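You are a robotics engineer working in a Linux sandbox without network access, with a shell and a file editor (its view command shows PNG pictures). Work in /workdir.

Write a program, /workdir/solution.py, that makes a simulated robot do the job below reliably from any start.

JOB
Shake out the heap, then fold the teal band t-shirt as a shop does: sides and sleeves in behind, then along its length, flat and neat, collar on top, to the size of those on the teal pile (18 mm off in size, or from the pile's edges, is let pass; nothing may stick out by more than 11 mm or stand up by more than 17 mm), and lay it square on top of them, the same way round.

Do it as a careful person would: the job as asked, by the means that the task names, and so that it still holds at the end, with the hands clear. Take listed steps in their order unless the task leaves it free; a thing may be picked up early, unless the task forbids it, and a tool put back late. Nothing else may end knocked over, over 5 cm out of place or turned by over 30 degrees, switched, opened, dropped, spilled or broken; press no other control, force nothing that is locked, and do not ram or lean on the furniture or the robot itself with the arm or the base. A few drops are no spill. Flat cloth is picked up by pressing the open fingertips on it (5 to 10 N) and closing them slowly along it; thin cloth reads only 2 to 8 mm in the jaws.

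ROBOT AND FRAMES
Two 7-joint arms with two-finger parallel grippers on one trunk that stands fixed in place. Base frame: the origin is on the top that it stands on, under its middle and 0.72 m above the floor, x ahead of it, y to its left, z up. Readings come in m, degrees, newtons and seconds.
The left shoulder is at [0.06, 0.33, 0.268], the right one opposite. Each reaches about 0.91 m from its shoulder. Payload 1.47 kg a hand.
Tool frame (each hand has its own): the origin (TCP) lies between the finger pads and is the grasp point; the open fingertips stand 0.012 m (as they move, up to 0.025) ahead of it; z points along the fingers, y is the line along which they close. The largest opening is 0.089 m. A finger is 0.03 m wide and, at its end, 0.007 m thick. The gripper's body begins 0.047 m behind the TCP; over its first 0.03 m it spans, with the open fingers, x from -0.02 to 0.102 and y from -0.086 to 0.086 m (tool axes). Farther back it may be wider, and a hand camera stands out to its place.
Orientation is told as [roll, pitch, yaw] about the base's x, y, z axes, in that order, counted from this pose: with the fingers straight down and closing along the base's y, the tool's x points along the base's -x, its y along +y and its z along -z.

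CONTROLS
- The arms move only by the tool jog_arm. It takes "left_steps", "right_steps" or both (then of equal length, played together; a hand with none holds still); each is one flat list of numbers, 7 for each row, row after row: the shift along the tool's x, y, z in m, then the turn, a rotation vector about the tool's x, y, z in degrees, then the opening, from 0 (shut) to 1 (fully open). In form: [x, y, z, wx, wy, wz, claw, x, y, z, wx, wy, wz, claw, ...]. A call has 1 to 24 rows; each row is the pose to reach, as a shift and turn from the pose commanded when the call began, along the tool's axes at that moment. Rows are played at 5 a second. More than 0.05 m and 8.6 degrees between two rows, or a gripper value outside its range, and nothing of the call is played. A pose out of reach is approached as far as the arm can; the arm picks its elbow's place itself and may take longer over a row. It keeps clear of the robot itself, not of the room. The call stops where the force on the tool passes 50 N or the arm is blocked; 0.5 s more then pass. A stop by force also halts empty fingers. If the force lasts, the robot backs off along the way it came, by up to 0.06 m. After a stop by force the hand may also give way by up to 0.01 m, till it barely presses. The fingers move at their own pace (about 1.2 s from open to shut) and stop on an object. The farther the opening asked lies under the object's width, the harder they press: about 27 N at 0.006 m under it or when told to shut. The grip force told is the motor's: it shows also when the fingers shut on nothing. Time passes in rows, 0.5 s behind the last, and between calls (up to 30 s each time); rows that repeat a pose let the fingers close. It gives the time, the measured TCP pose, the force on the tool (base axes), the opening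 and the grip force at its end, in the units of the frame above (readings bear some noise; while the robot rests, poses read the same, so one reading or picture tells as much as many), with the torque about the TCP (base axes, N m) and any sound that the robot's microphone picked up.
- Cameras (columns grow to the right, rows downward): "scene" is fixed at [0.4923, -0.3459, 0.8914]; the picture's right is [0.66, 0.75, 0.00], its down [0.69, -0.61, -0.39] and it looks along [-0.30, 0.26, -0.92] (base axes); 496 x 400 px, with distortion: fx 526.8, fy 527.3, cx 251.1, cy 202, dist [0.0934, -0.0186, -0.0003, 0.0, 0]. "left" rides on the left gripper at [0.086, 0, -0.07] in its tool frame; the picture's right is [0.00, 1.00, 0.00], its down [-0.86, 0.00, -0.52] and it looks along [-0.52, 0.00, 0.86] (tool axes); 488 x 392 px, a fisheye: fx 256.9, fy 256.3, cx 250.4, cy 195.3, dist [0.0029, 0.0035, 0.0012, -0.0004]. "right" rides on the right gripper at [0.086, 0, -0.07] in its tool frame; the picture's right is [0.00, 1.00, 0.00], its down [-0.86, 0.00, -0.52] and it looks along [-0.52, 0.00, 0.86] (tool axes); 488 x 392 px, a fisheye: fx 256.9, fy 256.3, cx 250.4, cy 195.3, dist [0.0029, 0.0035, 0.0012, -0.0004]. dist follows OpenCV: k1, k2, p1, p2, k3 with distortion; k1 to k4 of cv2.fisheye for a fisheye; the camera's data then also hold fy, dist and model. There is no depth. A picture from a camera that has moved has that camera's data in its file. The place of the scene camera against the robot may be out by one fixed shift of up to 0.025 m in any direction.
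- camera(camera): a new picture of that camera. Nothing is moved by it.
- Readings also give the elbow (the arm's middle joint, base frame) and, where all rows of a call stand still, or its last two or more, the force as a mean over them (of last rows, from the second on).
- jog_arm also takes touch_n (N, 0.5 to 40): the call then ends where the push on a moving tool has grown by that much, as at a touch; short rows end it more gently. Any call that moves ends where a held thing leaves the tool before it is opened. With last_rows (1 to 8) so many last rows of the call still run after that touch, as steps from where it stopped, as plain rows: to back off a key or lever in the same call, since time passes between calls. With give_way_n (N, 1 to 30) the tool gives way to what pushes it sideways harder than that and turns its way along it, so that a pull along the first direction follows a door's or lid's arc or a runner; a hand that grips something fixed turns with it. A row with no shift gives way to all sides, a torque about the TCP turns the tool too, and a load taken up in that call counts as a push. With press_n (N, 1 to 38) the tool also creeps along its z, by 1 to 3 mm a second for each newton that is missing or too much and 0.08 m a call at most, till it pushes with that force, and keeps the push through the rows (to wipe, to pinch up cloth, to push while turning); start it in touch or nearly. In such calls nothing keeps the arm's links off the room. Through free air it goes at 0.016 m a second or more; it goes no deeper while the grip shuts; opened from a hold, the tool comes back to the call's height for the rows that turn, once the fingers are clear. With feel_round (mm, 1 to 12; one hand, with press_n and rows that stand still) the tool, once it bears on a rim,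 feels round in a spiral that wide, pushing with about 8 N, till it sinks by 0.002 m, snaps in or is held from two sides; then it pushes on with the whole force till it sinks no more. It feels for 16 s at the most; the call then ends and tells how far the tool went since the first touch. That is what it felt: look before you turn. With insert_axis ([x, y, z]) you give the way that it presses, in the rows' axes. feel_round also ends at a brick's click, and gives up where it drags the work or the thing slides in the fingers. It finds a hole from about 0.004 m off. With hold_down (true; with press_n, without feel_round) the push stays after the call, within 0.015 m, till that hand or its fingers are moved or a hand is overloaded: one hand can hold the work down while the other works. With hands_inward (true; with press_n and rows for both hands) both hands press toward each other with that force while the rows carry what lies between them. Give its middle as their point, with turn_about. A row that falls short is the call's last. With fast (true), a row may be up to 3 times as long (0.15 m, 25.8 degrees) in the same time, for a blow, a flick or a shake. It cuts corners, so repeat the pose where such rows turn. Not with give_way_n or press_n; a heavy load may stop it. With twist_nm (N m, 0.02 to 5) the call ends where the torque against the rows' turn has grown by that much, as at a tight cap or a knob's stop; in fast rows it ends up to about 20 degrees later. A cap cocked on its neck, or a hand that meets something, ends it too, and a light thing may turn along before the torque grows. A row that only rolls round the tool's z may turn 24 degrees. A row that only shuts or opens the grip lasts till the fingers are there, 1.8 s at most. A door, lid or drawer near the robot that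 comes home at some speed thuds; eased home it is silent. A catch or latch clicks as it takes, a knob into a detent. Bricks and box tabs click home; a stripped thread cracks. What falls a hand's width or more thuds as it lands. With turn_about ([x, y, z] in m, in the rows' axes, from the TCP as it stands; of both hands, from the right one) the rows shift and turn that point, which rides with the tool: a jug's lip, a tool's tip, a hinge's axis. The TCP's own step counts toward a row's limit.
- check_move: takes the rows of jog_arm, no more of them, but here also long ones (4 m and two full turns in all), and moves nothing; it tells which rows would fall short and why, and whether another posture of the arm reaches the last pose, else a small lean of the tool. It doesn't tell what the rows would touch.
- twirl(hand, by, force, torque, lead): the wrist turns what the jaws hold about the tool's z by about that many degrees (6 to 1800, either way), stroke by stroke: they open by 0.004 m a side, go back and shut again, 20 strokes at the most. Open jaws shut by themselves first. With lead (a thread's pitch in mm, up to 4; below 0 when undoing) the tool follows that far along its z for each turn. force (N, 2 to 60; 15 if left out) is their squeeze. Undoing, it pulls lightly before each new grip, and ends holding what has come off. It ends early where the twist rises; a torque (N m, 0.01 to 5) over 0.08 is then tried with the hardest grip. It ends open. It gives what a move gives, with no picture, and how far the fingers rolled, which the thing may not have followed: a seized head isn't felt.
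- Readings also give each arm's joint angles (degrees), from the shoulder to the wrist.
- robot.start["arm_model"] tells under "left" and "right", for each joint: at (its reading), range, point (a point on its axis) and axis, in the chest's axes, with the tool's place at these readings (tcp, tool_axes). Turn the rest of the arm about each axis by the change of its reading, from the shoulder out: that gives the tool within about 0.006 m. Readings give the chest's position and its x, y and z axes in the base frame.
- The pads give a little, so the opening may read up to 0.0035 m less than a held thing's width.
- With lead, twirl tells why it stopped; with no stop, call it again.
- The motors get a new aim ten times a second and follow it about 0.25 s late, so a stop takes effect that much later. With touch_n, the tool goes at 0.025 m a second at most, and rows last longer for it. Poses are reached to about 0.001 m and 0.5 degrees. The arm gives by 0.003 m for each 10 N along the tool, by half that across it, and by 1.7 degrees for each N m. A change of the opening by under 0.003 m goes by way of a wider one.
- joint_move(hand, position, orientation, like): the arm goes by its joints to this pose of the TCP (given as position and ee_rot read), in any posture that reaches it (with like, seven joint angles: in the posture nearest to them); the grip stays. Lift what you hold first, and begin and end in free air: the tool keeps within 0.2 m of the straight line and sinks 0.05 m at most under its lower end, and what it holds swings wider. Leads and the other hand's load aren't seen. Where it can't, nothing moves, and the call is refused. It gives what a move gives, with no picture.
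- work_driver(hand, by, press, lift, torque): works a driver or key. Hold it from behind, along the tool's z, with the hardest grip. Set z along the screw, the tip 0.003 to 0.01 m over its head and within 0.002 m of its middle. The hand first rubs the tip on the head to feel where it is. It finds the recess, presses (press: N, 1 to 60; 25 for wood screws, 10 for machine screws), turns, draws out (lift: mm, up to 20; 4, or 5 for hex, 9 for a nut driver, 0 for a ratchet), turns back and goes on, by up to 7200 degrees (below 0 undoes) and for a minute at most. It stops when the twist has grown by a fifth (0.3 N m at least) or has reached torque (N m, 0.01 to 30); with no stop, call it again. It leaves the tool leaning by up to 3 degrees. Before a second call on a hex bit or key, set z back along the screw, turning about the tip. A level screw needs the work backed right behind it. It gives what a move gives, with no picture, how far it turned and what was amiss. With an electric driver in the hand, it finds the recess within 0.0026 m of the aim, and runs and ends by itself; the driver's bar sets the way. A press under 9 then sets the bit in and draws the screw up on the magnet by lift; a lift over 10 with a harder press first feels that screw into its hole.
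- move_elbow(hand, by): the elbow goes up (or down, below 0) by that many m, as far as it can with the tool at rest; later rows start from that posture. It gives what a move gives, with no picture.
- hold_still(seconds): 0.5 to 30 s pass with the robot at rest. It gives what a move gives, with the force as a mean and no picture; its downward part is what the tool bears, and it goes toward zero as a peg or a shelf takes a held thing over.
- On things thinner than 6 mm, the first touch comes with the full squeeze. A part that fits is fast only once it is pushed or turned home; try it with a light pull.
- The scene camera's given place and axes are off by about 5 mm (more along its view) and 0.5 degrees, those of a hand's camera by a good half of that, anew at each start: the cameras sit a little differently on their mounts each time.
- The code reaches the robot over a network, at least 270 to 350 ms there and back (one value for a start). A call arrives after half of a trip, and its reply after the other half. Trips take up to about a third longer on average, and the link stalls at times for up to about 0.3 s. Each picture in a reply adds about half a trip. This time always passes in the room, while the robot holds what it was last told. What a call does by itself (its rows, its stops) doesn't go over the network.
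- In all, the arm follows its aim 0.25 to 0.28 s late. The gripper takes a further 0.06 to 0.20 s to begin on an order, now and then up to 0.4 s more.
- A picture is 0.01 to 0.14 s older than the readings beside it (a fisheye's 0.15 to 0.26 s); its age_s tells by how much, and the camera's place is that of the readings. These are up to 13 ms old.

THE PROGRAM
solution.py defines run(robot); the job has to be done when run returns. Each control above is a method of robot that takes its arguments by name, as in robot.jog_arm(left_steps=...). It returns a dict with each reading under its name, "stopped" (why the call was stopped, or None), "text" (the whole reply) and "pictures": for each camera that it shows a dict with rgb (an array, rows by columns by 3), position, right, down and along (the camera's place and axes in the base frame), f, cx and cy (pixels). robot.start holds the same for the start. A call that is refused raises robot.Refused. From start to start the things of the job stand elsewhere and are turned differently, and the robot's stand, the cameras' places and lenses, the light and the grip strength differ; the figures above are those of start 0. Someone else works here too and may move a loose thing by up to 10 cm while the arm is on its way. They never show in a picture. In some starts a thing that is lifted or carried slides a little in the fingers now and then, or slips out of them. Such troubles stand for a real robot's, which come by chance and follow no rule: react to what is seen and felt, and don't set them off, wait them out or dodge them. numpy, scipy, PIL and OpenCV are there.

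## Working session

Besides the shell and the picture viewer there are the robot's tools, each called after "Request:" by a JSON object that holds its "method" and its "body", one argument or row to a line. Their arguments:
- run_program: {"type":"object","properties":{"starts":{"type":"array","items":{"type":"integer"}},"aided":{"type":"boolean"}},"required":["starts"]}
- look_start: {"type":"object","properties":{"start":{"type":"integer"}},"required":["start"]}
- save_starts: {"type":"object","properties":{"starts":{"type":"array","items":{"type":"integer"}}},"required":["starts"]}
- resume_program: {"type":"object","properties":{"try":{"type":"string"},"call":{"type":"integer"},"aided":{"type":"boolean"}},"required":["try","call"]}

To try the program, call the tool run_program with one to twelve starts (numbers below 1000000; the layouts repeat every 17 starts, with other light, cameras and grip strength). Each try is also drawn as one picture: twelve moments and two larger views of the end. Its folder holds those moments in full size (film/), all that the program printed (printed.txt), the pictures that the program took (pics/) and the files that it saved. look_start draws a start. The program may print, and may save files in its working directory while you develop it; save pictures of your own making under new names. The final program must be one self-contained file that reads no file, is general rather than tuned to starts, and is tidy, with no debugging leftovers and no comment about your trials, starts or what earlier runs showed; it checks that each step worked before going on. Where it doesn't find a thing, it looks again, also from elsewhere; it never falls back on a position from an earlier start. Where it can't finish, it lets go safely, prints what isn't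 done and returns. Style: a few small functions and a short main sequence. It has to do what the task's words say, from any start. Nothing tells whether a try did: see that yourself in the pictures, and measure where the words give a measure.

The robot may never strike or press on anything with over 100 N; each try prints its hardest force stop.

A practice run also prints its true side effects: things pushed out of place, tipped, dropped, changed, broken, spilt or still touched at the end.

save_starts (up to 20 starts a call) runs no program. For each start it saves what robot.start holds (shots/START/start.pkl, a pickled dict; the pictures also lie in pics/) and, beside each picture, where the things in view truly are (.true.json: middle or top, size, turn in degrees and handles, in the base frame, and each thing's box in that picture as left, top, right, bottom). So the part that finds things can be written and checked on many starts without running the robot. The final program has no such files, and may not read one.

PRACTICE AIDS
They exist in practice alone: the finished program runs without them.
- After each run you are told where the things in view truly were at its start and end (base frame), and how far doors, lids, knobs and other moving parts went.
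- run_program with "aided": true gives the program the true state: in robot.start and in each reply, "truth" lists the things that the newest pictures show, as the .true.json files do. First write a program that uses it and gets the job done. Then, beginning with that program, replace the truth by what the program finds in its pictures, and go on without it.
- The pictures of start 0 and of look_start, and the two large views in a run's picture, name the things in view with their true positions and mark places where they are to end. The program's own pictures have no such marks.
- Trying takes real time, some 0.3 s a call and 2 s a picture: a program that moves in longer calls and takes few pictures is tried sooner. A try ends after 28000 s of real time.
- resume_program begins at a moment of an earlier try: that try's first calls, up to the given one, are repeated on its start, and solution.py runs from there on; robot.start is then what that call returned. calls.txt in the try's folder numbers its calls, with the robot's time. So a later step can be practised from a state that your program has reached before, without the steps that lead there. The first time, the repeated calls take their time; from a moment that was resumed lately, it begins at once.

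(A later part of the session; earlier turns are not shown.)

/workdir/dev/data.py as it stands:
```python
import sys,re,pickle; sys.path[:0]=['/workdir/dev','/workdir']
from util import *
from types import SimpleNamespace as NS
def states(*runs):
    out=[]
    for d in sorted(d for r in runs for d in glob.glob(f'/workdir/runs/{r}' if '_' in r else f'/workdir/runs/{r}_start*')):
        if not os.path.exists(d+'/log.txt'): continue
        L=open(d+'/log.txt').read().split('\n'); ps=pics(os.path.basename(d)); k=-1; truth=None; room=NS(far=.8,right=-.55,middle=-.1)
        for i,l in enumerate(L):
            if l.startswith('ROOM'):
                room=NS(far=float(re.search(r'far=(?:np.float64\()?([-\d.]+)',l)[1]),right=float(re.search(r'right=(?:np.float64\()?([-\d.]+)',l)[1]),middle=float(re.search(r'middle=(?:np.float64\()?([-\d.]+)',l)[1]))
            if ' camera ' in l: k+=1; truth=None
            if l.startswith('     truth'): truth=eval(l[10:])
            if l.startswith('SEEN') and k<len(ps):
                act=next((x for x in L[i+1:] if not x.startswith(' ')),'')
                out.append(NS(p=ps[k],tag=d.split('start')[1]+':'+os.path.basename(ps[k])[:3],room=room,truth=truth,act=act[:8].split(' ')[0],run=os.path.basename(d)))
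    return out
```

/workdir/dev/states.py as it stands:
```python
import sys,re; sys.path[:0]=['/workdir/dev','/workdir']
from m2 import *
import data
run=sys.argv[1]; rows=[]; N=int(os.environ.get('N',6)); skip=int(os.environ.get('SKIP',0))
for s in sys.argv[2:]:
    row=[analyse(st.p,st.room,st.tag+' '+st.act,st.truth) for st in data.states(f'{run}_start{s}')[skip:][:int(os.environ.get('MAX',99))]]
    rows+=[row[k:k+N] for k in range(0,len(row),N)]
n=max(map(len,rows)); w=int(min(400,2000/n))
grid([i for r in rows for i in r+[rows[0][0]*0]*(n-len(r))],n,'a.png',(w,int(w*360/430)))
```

View /workdir/view/a.png

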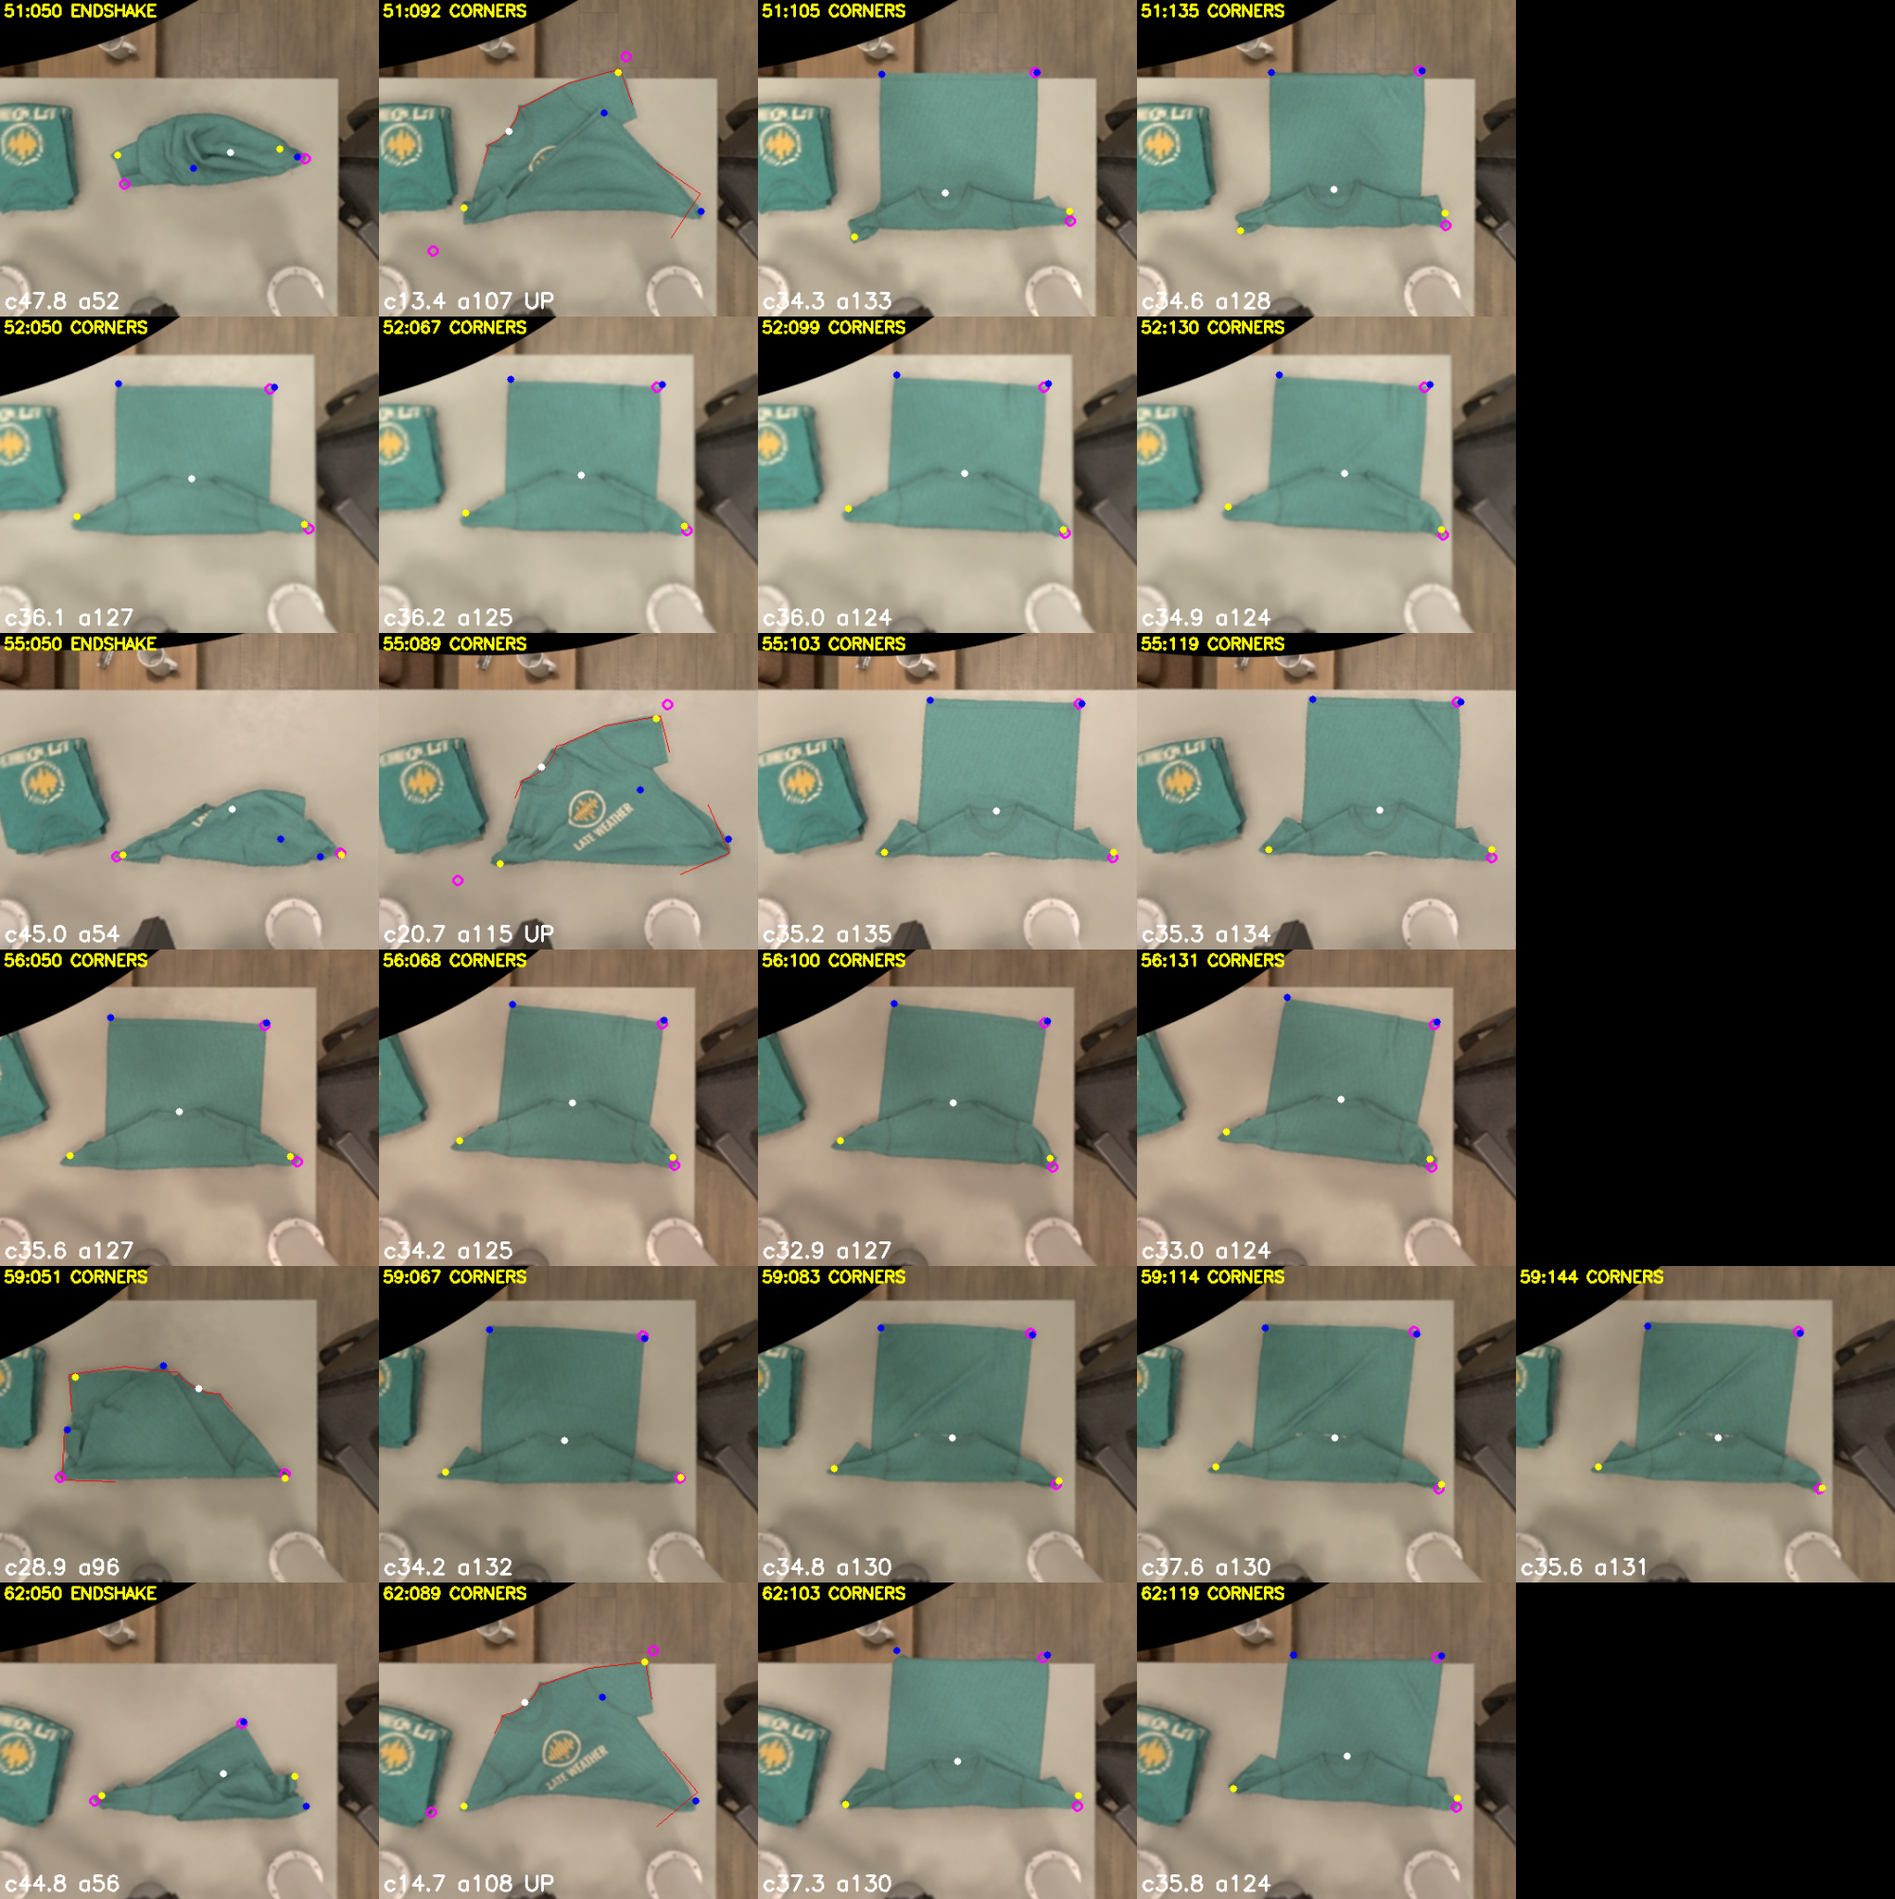

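```bash
cd /workdir; grep -n -A9 "^CORNERS" runs/023_start52/log.txt | head -24 | cut -c1-330; echo; grep -A8 "^SHAKE" runs/023_start52/log.txt | sed -n 11,20p | cut -c1-300; echo; for s in 53 58 61 67; do grep -A5 "^STRIP" runs/023_start$s/log.txt | head -6 | cut -c1-300; done; diff <(sed -n '/^def pinch(/,/^def clamp/p' src/c_act.py) <(sed -n '/^def pinch(/,/^def clamp/p' dev/src_v022/c_act.py)
```

```text
48:CORNERS [(0.566-0.2712j), (0.2485-0.3598j)]
49-  [1306] t=108.0 #37 jog_arm 24   L [0.5503, -0.243, 0.1232] F[0.4, -0.4, 0.5] w39.8 q[36, 56, 25, 58, -25, 54, -105] R [0.252, -0.3306, 0.1247] F[-0.2, 0.5, -0.3] w40.0 q[-4, -53, 5, 174, 4, 62, -18]
50-  [1326] t=110.2 #38 jog_arm 3   L [0.5496, -0.2434, 0.0388] F[0.0, 0.7, 0.1] w39.8 q[37, 64, 23, 58, -27, 47, -103] R [0.2552, -0.3311, 0.0359] F[-0.4, -0.6, -0.6] w40.0 q[-6, -22, 6, 174, 4, 39, -18]
51-  [1382] t=112.8 #39 jog_arm 3 {'press_n': 7}  L [0.5536, -0.2471, 0.0278] F[-0.8, 1.3, 6.0] w0.1 q[38, 66, 23, 56, -27, 47, -104] R [0.2556, -0.3308, 0.0315] F[0.5, 0.8, 6.6] w5.7 q[-6, -20, 7, 174, 4, 38, -18]
52-  [1429] t=114.8 #40 jog_arm 2   L [0.5477, -0.245, 0.0353] F[0.1, -0.3, 0.1] w57.9 q[37, 64, 23, 58, -27, 47, -104]
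53-  [1487] t=117.0 #41 jog_arm 3 {'press_n': 7}  L [0.5487, -0.2463, 0.029] F[1.2, 0.4, 0.0] w0.0 q[38, 65, 23, 56, -27, 48, -104]
54-SETBACK the fingers took no cloth
55-  [1533] t=118.8 #42 jog_arm 2   L [0.5399, -0.2371, 0.0637] F[0.0, 0.8, -1.4] w36.0 q[36, 59, 24, 63, -27, 49, -103]
56-  [1584] t=121.4 #43 jog_arm 2   R [0.2611, -0.3311, 0.0683] F[-0.6, 0.7, 0.6] w35.9 q[-5, -29, 6, 171, 4, 49, -18]
57-  [1593] t=127.2 #44 jog_arm 24   L [0.3225, 0.276, 0.4095] F[0.1, -0.6, -0.6] w88.6 q[0, -50, 7, 130, 4, 86, -11] R [0.2908, -0.4797, 0.4104] F[0.9, -0.7, -0.5] w88.5 q[-25, -47, -4, 128, -4, 86, 2]
--
65:CORNERS [(0.5702-0.2908j), (0.2442-0.358j)]
66-  [1614] t=140.4 #50 jog_arm 24   L [0.5542, -0.261, 0.1661] F[0.2, -0.2, 1.1] w40.1 q[37, 53, 24, 60, -24, 49, -108] R [0.2538, -0.3291, 0.1668] F[-0.2, -0.5, 0.3] w40.1 q[-12, -58, 12, 169, 10, 72, -21]
67-  [1623] t=142.2 #51 jog_arm 4   L [0.5536, -0.2602, 0.0388] F[0.6, -0.4, 0.0] w40.1 q[39, 64, 21, 58, -26, 42, -107] R [0.2567, -0.3289, 0.0364] F[-0.1, 0.2, 0.2] w40.1 q[-14, -22, 18, 174, 11, 40, -19]
68-  [1674] t=145.2 #52 jog_arm 3 {'press_n': 7}  L [0.5579, -0.265, 0.0278] F[-1.1, 1.5, 5.6] w0.2 q[39, 68, 21, 54, -26, 43, -107] R [0.2572, -0.3284, 0.0313] F[0.2, 0.0, 7.7] w7.3 q[-14, -21, 18, 174, 11, 37, -19]
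69-  [1719] t=147.2 #53 jog_arm 2   L [0.5525, -0.2619, 0.0391] F[-0.1, -0.9, -0.7] w57.4 q[39, 65, 21, 57, -26, 43, -107]
70-  [1767] t=149.4 #54 jog_arm 3 {'press_n': 7}  L [0.5539, -0.2639, 0.0314] F[0.1, -0.4, -1.0] w0.0 q[40, 66, 21, 55, -26, 43, -107]
71-SETBACK the fingers took no cloth
72-  [1821] t=152.0 #55 jog_arm 2   L [0.5448, -0.2544, 0.0678] F[0.0, -0.3, 0.3] w36.0 q[38, 59, 22, 63, -26, 44, -106]
73-  [1860] t=154.5 #56 jog_arm 2   R [0.2626, -0.3284, 0.0687] F[0.6, 0.5, 0.4] w35.0 q[-13, -30, 16, 171, 11, 49, -19]
74-  [1866] t=161.0 #57 jog_arm 24   L [0.3218, 0.2752, 0.4075] F[-0.3, 0.0, 1.1] w88.9 q[3, -50, 6, 130, 3, 86, -8] R [0.2916, -0.4788, 0.4108] F[0.5, 0.1, 0.2] w88.7 q[-33, -47, 0, 128, 0, 86, -2]
--
98:CORNERS [(0.5696-0.3075j), (0.2375-0.3553j)]
99-  [1948] t=203.3 #76 jog_arm 24   L [0.5559, -0.275, 0.1653] F[0.3, -0.1, 0.8] w39.5 q[37, 54, 25, 59, -27, 46, -108] R [0.2451, -0.3339, 0.1661] F[0.6, -0.4, 0.0] w40.2 q[-12, -59, 11, 169, 9, 74, -19]

SHAKE
  [1874] t=167.2 #61 jog_arm 9   L [0.2957, 0.33, 0.4239] F[0.6, 0.1, 1.0] w88.9 q[0, -52, 0, 127, 0, 94, 0] R [0.3641, -0.1548, 0.5047] F[-0.2, 0.2, -0.2] w88.7 q[-9, -31, 22, 100, 16, 95, -15]
  [1876] t=-1.0 #62 camera  {'camera': 'right'} 
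     truth {'centre': [0.367, -0.13, 0.005], 'corners': [[0.577, -0.318, 0.003], [0.597, 0.026, 0.011], [0.274, 0.139, 0.018], [0.238, -0.36, 0.008]], 'top_z': 0.027, 'own_corners': [[0.577, -0.318, 0.003], [0.597, 0.026, 0.011], [0.294, 0.136, 0.001], [0.247, -0.352, 0.008]], 'lies_open': 0.7, 'nec
  [1879] t=170.9 #63 jog_arm 8   R [0.2946, -0.4972, 0.4248] F[-0.4, -0.8, -0.2] w88.7 q[-34, -45, -1, 125, -1, 86, 1]
  [1884] t=174.9 #64 jog_arm 12   L [0.4148, -0.1277, 0.2745] F[0.2, -0.4, 0.7] w44.3 q[25, 24, 36, 82, -14, 78, 9]
  [1888] t=178.1 #65 jog_arm 8   L [0.4151, -0.1297, 0.0432] F[0.4, -0.3, 0.1] w39.6 q[28, 39, 28, 100, -24, 48, 15]
  [1897] t=180.1 #66 jog_arm 3 {'press_n': 7}  L [0.4152, -0.1302, 0.0353] F[0.3, 0.9, 0.3] w0.0 q[28, 39, 28, 100, -24, 47, 15]
  [1901] t=181.4 #67 jog_arm 2   L [0.4158, -0.1298, 0.0455] F[0.5, 0.1, -0.3] w48.4 q[28, 38, 28, 100, -24, 48, 15]
--

STRIP {'centre': (0.2946-0.1483j), 'axis': (-0.1219+0.9925j), 'length': 0.4742, 'width': 0.2073} beyond 0.0085 fill 0.978 [199, 208, 207, 209, 202, 199, 199]
  [2632] t=229.2 #76 jog_arm 23   L [0.3979, -0.3601, 0.042] F[0.2, -0.5, 0.5] w40.4 q[58, 62, 10, 59, -13, 41, 77] R [0.2421, -0.3752, 0.0404] F[-0.4, 0.5, 0.1] w39.6 q[-45, -28, 40, 173, 25, 46, -38]
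  [2657] t=231.3 #77 jog_arm 3 {'press_n': 8}  L [0.399, -0.3617, 0.0348] F[0.1, -0.7, -0.4] w0.0 q[58, 64, 10, 58, -13, 41, 77] R [0.24, -0.3746, 0.0306] F[0.3, 0.8, -0.1] w0.0 q[-46, -25, 41, 174, 25, 42, -38]
  [2674] t=232.7 #78 jog_arm 2   L [0.3999, -0.3623, 0.0456] F[-0.4, 0.0, 0.4] w46.5 q[58, 63, 10, 58, -13, 42, 77] R [0.2451, -0.3759, 0.0406] F[-0.1, -0.2, 0.8] w49.7 q[-46, -27, 39, 172, 24, 46, -38]
  [2700] t=235.0 #79 jog_arm 3 {'press_n': 8}  L [0.4006, -0.3643, 0.0356] F[0.2, -0.3, 0.0] w0.1 q[58, 64, 10, 56, -13, 42, 76] R [0.2427, -0.3752, 0.0319] F[0.2, 0.3, -0.8] w0.0 q[-46, -24, 40, 173, 24, 43, -38]
SETBACK the fingers took no cloth
STRIP {'centre': (0.327-0.1113j), 'axis': (-0.1305+0.9914j), 'length': 0.48, 'width': 0.1983} beyond 0.0058 fill 0.984 [199, 199, 198, 197, 196, 194, 191]
  [3660] t=322.2 #105 jog_arm 23   L [0.4374, -0.3169, 0.043] F[6.4, 2.0, 3.6] w40.1 q[52, 61, 14, 59, -15, 47, 74] R [0.2764, -0.3459, 0.0364] F[-5.3, -2.2, -3.9] w40.2 q[-118, 84, 96, 167, -78, 89, 41]
  [3680] t=324.7 #106 jog_arm 3 {'press_n': 8}  L [0.4368, -0.3201, 0.0367] F[5.0, 3.1, 5.1] w0.0 q[52, 62, 14, 59, -15, 46, 74] R [0.277, -0.3459, 0.0288] F[-4.9, -2.9, 8.0] w2.4 q[-118, 83, 94, 167, -80, 88, 41]
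  [3692] t=325.9 #107 jog_arm 2   L [0.4285, -0.3212, 0.0403] F[0.7, 1.1, 2.5] w39.3 q[54, 61, 13, 59, -16, 47, 75]
  [3710] t=328.2 #108 jog_arm 3 {'press_n': 8}  L [0.4294, -0.3228, 0.0394] F[0.5, 1.8, 4.8] w0.0 q[53, 62, 13, 59, -16, 47, 75]
SETBACK the fingers took no cloth
STRIP {'centre': (0.3312-0.1447j), 'axis': (-0.1219+0.9925j), 'length': 0.4776, 'width': 0.2035} beyond 0.0069 fill 0.975 [201, 204, 204, 203, 201, 198, 192]
  [3590] t=290.8 #94 jog_arm 23   L [0.4338, -0.3466, 0.0419] F[0.4, 0.1, 0.0] w40.6 q[53, 63, 14, 58, -19, 40, 77] R [0.2762, -0.3765, 0.0379] F[-0.1, -0.1, 0.0] w39.6 q[-126, 87, 96, 167, -79, 91, 34]
  [3611] t=293.5 #95 jog_arm 3 {'press_n': 8}  L [0.437, -0.3518, 0.0283] F[0.4, 0.5, 2.2] w0.0 q[54, 67, 14, 54, -18, 40, 76] R [0.2761, -0.3767, 0.0281] F[-0.9, 0.4, 7.9] w0.1 q[-126, 86, 93, 167, -82, 90, 34]
  [3622] t=294.9 #96 jog_arm 2   L [0.4342, -0.3476, 0.0426] F[0.0, 0.0, -0.9] w57.6 q[53, 64, 15, 57, -18, 41, 76] R [0.2786, -0.3778, 0.0372] F[0.8, -0.7, -0.2] w53.8 q[-125, 86, 96, 166, -80, 90, 34]
  [3643] t=297.8 #97 jog_arm 3 {'press_n': 8}  L [0.4375, -0.3529, 0.0281] F[-1.4, 0.4, 0.6] w0.0 q[54, 67, 14, 53, -18, 41, 75] R [0.2783, -0.3773, 0.0278] F[-1.0, 0.0, 7.5] w0.1 q[-125, 86, 93, 166, -82, 89, 34]
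SETBACK the fingers took no cloth
STRIP {'centre': (0.2978-0.1979j), 'axis': (-0.1392+0.9903j), 'length': 0.4783, 'width': 0.201} beyond 0.0055 fill 0.982 [200, 199, 197, 201, 199, 198, 197]
  [4267] t=449.7 #142 jog_arm 24   L [0.402, -0.405, 0.0469] F[0.0, -0.8, -0.2] w40.6 q[63, 65, 3, 60, -6, 22, 76] R [0.2489, -0.4262, 0.0388] F[0.5, -0.2, 0.6] w40.1 q[-139, 92, 96, 166, -78, 98, 20]
  [4281] t=451.9 #143 jog_arm 3 {'press_n': 8}  L [0.4044, -0.4109, 0.0376] F[-0.2, -0.1, -0.3] w0.1 q[63, 68, 4, 56, -5, 23, 75] R [0.2483, -0.4254, 0.0319] F[0.4, -0.4, -0.5] w0.0 q[-139, 92, 94, 166, -80, 98, 20]
  [4289] t=453.3 #144 jog_arm 2   L [0.4031, -0.4066, 0.0461] F[-0.8, 1.0, 0.3] w55.0 q[63, 66, 3, 59, -5, 23, 76] R [0.2503, -0.4258, 0.0391] F[-0.2, 0.8, -0.6] w58.2 q[-138, 92, 96, 165, -78, 98, 19]
  [4306] t=456.1 #145 jog_arm 3 {'press_n': 8}  L [0.4072, -0.4154, 0.0334] F[0.1, -0.1, 1.0] w0.1 q[64, 70, 3, 52, -5, 25, 76] R [0.2486, -0.425, 0.0274] F[0.5, -0.5, 8.2] w0.0 q[-140, 91, 93, 166, -81, 96, 19]
SETBACK the fingers took no cloth
18a19,220
> def let_go(arms, hands, claw=0.4):
>     """Opens the fingers and draws them back along themselves."""
>     arms.go({hand: [(None, None, claw), (arms.pos[hand] + arms.rot[hand].apply([0, 0, -0.04]),)] for hand in hands})
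> 
> 
> def shake(arms, hands, stroke):
>     arms.play({hand: [(arms.pos[hand] - np.array(stroke) * k, arms.rot[hand], 0.0) for k in (1, 0, 1, 0)] for hand in hands}, fast=True)
>     check(arms, hands)
> 
> 
> class Pair:
>     """Both hands on the cloth, their jaws across the line between them; line points from the right to the left."""
> 
>     def __init__(self, arms, twists=(-1, 1)):
>         self.arms, self.twist = arms, dict(zip(HANDS, twists))
>         left, right = (arms.at(hand) for hand in HANDS)
>         self.half, self.line = np.linalg.norm(arms.tips("left") - arms.tips("right")) / 2, unit(left - right)
>         self.centre, self.z = (left + right) / 2, max(arms.tips(hand)[2] for hand in HANDS)
> 
>     @classmethod
>     def take(cls, arms, left, right, twists=(-1, 1), **how):
>         pinch(arms, {hand: (p, twist * unit(left - right)) for hand, p, twist in zip(HANDS, (left, right), twists)}, **how)
>         return cls(arms, twists)
> 
>     def carry(self, *stations, step=0.045):
>         """stations: (centre, height, line) each."""
>         goals = {hand: [] for hand in HANDS}
>         for centre, z, line in stations:
>             turn = np.angle(line / self.line)
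>             n = int(max(np.hypot(abs(centre - self.centre) + abs(turn) * self.half, z - self.z) / step, abs(turn) / 0.13)) + 1
>             for t, hand in product(np.arange(1, n + 1) / n, HANDS):
>                 now = self.line * np.exp(1j * turn * t)
>                 goals[hand].append(pose(hand, self.centre + (centre - self.centre) * t + SIDE[hand] * self.half * now,
>                                         self.z + (z - self.z) * t, self.twist[hand] * now))
>             self.centre, self.z, self.line = centre, z, line
>         self.arms.go(goals, step=0.0495)
>         check(self.arms, HANDS)
> 
>     def stretch(self, most):
>         """Draws the hands apart till the cloth is taut."""
>         arms = self.arms
>         arms.go({hand: [(arms.pos[hand] + xyz(SIDE[hand] * most * self.line),)] for hand in HANDS}, step=0.01, touch_n=2.5)
>         self.half = abs(arms.at("left") - arms.at("right")) / 2 - 0.011
>         self.carry((self.centre, self.z, self.line))
> 
> 
> def left_and_right(p, q):
>     """Shares two places out to the hands; on the right of the table the left hand takes the farther."""
>     leftward = 1j + 2 * max(-(p + q).imag / 2, 0)
>     return (p, q) if ((p - q) / leftward).real > 0 else (q, p)
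> 
> 
> def spread(pair, room, hang, line=1j, slack=0.08):
>     """Lifts the shirt, shakes it and lays it down, drawing it toward the robot."""
>     pair.carry((pair.centre, pair.z + 0.1, pair.line), (0.45 + 1j * room.middle, hang + 0.1, 1j))
>     pair.stretch(slack)
>     shake(pair.arms, HANDS, [0.1, 0, 0.06])
>     pair.half = min(pair.half, 0.245)
>     y = max(room.middle, room.right + 0.045 + pair.half)
>     end = complex(np.clip(room.far - 0.38, 0.23, 0.26), y) + pair.half * line.real
>     start = complex(0.66, y + 0.02 * (line != 1j))
>     pair.carry((start, hang + 0.03, line))
>     note(pair.arms, "scene")
>     pair.carry((start, hang, line), (end, 0.012, line))
>     let_go(pair.arms, HANDS)
> 
> 
> def trail(arms, room, hand, hang):
>     """Lets the shirt hang from one hand, shakes it and draws it out along the table, toward that hand's side."""
>     other, side = HANDS[hand == "left"], SIDE[hand]
>     middle, run = complex(0.38, room.middle), min(hang, 0.41)
>     heading = 1j if hand == "right" else None
>     arms.go({hand: [(arms.pos[hand] + 0.1 * UP,), pose(hand, middle, hang + 0.1, heading)], other: [park(other)]})
>     shake(arms, [hand], [0, 0, 0.13])
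>     way = [(0, 0.08), (0, 0.025), (0.5, 0.025), (1, 0.025)]
>     arms.go({hand: [pose(hand, middle + 1j * side * (run * t - 0.2), hang + up - run * t, heading) for t, up in way]})
>     check(arms, [hand])
> 
> 
> def pinch_end(arms, room, hand, shirt, tip=None):
>     """Pinches the shirt at tip, or else at that end which lies on the hand's side."""
>     if shirt is None:
>         raise Setback("the shirt's end is not in sight")
>     if tip is None:
>         tip = shirt.edge[(shirt.edge.imag * SIDE[hand]).argmax()]
>     inward = unit(GRID[shirt.mask & (abs(GRID - tip) < 0.06)].mean() - tip)
>     spot = hold_spot(shirt, tip, 1j * inward, room)
>     if hand == "left" and abs(spot - arms.at("right")) < 0.27:
>         raise Setback("the shirt hangs too short")
>     pinch(arms, {hand: (spot, max(inward, -inward, key=lambda h: (h / (0.5 - 1j * SIDE[hand])).real))}, thick=0.012)
> 
> 
> def grab_heap(arms, room):
>     """Shuts the left hand on the top of the heap, lower each time that it finds nothing."""
>     shirt = look(arms, room, 0.03)
>     top = GRID[shirt.mask][ndimage.distance_transform_edt(shirt.mask)[shirt.mask].argmax()]
>     arms.go({"right": [park("right")], "left": [pose("left", top, 0.25, claw=0.5)]})
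>     for z in (0.06, 0.035) if shirt.area < 0.05 else ():
>         arms.go({"left": [pose("left", top, z, claw=0.5), (None, None, 0.0)]})
>         if arms.holds("left"):
>             return
>         arms.go({"left": [(None, None, 0.5)]})
>     pinch(arms, {"left": (top, None)}, thick=0.02)
> 
> 
> def draw_out(arms, room, shirt, tip=None):
>     """Hangs the shirt from one end, takes the end that hung lowest as well, and spreads it between them."""
>     pinch_end(arms, room, "right", shirt, tip)
>     trail(arms, room, "right", 0.56)
>     arms.go({"left": [view("left", complex(0.35, room.middle + 0.17), 0.34)]})
>     pinch_end(arms, room, "left", find_shirt(arms, room, "left"))
>     spread(Pair(arms), room, 0.335, slack=0.13)
> 
> 
> def shake_out(arms, room):
>     grab_heap(arms, room)
>     trail(arms, room, "left", 0.34)
>     let_go(arms, ["left"])
>     draw_out(arms, room, look(arms, room))
> 
> 
> def lay_by_corners(arms, room, shirt, corners):
>     spots = (hold_spot(shirt, p, 1j * unit(corners[0] - corners[1]), room) for p in corners)
>     spread(Pair.take(arms, *left_and_right(*spots), thick=0.008), room, 0.425)
> 
> 
> def lay_by_side(arms, room, shirt, side):
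>     """Takes the shirt by the fold line of one side; if it lay front up, that side so comes to hang behind."""
>     top_out, low_out = side.top_axis * 1j * side.sign, side.low_axis * 1j * side.sign
>     shoulder = entry(shirt, side.neck + 0.025 * side.top_axis + FOLD * top_out, side.top_axis, 0.02)
>     if side.low < 0.008:
>         hem = entry(shirt, side.hem - (HEM.imag - FOLD) * low_out, -side.low_axis, 0.018)
>     else:
>         hem = hold_spot(shirt, side.hem + 0.03 * (side.axis + side.out), side.out, room)
>     pair = Pair.take(arms, hem, hold_spot(shirt, shoulder, side.out, room), thick=0.008)
>     spread(pair, room, 0.355, 1j * np.exp(0.14j))
> 
> 
> def fold_over(arms, moves, rise, height, **how):
>     """Pinches an edge and carries it over in an arc. moves: for each hand, start, end, heading and the lean at the end."""
>     pinch(arms, {hand: (start, heading) for hand, (start, _, heading, _) in moves.items()}, **how)
>     n = int(max(abs(end - start) for start, end, *_ in moves.values()) / 0.025) + 1
>     arms.go({hand: [pose(hand, start + (end - start) * (1 - np.cos(np.pi * t)) / 2,
>                          0.004 + height * t + rise * abs(end - start) / 2 * np.sin(np.pi * t), heading, lean * t * unit(start - end))
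>                     for t in np.arange(1, n + 1) / n] for hand, (start, end, heading, lean) in moves.items()}, step=0.0495)
>     check(arms, HANDS)
>     note(arms, *NOTE2)
>     brush_off(arms, {hand: IRON[hand] * unit(end - start) for hand, (start, end, *_) in moves.items()})
> 
> 
> def brush_off(arms, strokes):
>     """Opens the fingers and brushes the edge that they held down flat as they rise."""
>     line = unit(arms.at("left") - arms.at("right"))
>     arms.go({hand: [(None, None, 0.4), (arms.pos[hand] + xyz(stroke, 0.012),), (arms.pos[hand] + xyz(stroke, 0.03),),
>                     (arms.pos[hand] + xyz(stroke + 0.02 * SIDE[hand] * line, 0.06),)] for hand, stroke in strokes.items()}, step=0.025)
> 
> 
> def fold_second_side(arms, room, shirt, side, crease):
>     """Folds the open side of the shirt, which lies front down, over its back."""
>     start, along = crease
>     out = along * 1j * side.sign
>     sleeve = side.neck + side.top_axis * complex(S_SLEEVE.real, S_SLEEVE.imag * side.sign)
>     moves = {}
>     for hand, near in (("left", side.hem - 0.02 * along), ("right", sleeve)):
>         spot = entry(shirt, near, -out, S_DEPTH[hand])
>         spot -= out * max(spot.real - room.far + 0.02, 0)
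>         beyond = ((spot - start) / out).real - STRIP_WIDTH
>         moves[hand] = spot, spot - out * (2 * beyond - SIDE_ROLL[hand]), -SIDE[hand] * along, S_LEAN
>     fold_over(arms, moves, 0.7, 0.008)
> 
> 
> def neat_box(thing, axis, length, what):
>     """The rectangle round the folded shirt, if that fills it and has the right size."""
>     box = rectangle(thing, axis)
>     local = (thing.edge - box.centre) / box.axis
>     beyond = max(abs(local.imag).max() - box.width / 2, abs(local.real).max() - box.length / 2 - 0.004)
>     say(what.upper(), box, "beyond %.4f fill %.3f" % (beyond, thing.area / box.length / box.width))
>     widths(thing)
>     if CHECKS and (abs(box.length - length) > 0.02 or abs(box.width - WIDTH) > 0.018 or beyond > 0.011 or thing.area < 0.92 * box.length * box.width):
>         raise Setback(f"the {what} is not neat")
>     return box
> 
> 
> def end_spots(strip, box, way, inset, depth):
>     """The places that lie depth inside one end of the strip and inset inside its two edges, the far one first."""
>     inward, end = -way * box.axis, box.centre + way * box.axis * box.length / 2
>     outs = sorted((1j * box.axis, -1j * box.axis), key=lambda out: -out.real)
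>     return [entry(strip, entry(strip, end + 0.05 * inward + out * box.width / 2, -out, inset) - 0.04 * inward, inward, depth) for out in outs]
> 
> 
> def fold_length(arms, room, axis):
>     """Rolls the collar's half over the hem's, low enough to keep the sleeves in; returns where the packet lies."""
>     strip = look(arms, room, 0.007)
>     box = neat_box(strip, axis, HEM.real, "strip")
>     starts = end_spots(strip, box, -1, L_INSET, L_DEPTH)
>     back = ((np.mean(starts) - box.centre) / box.axis).real + box.length / 2
>     shift = np.mean(end_spots(strip, box, 1, L_INSET, back + L_SHORT)) - np.mean(starts)
>     moves = {hand: (p, p + shift, -1j * box.axis, L_LEAN[hand]) for hand, p in zip(HANDS, starts)}
>     fold_over(arms, moves, L_RISE, 0.016, thick=0.012, force=8)
>     return box.centre + box.axis * box.length / 4
> 
> 
```

```bash
cd /workdir/dev; N=8 python3 states.py 023 53 57 58 61 63 67
```

```text
(no output)
```

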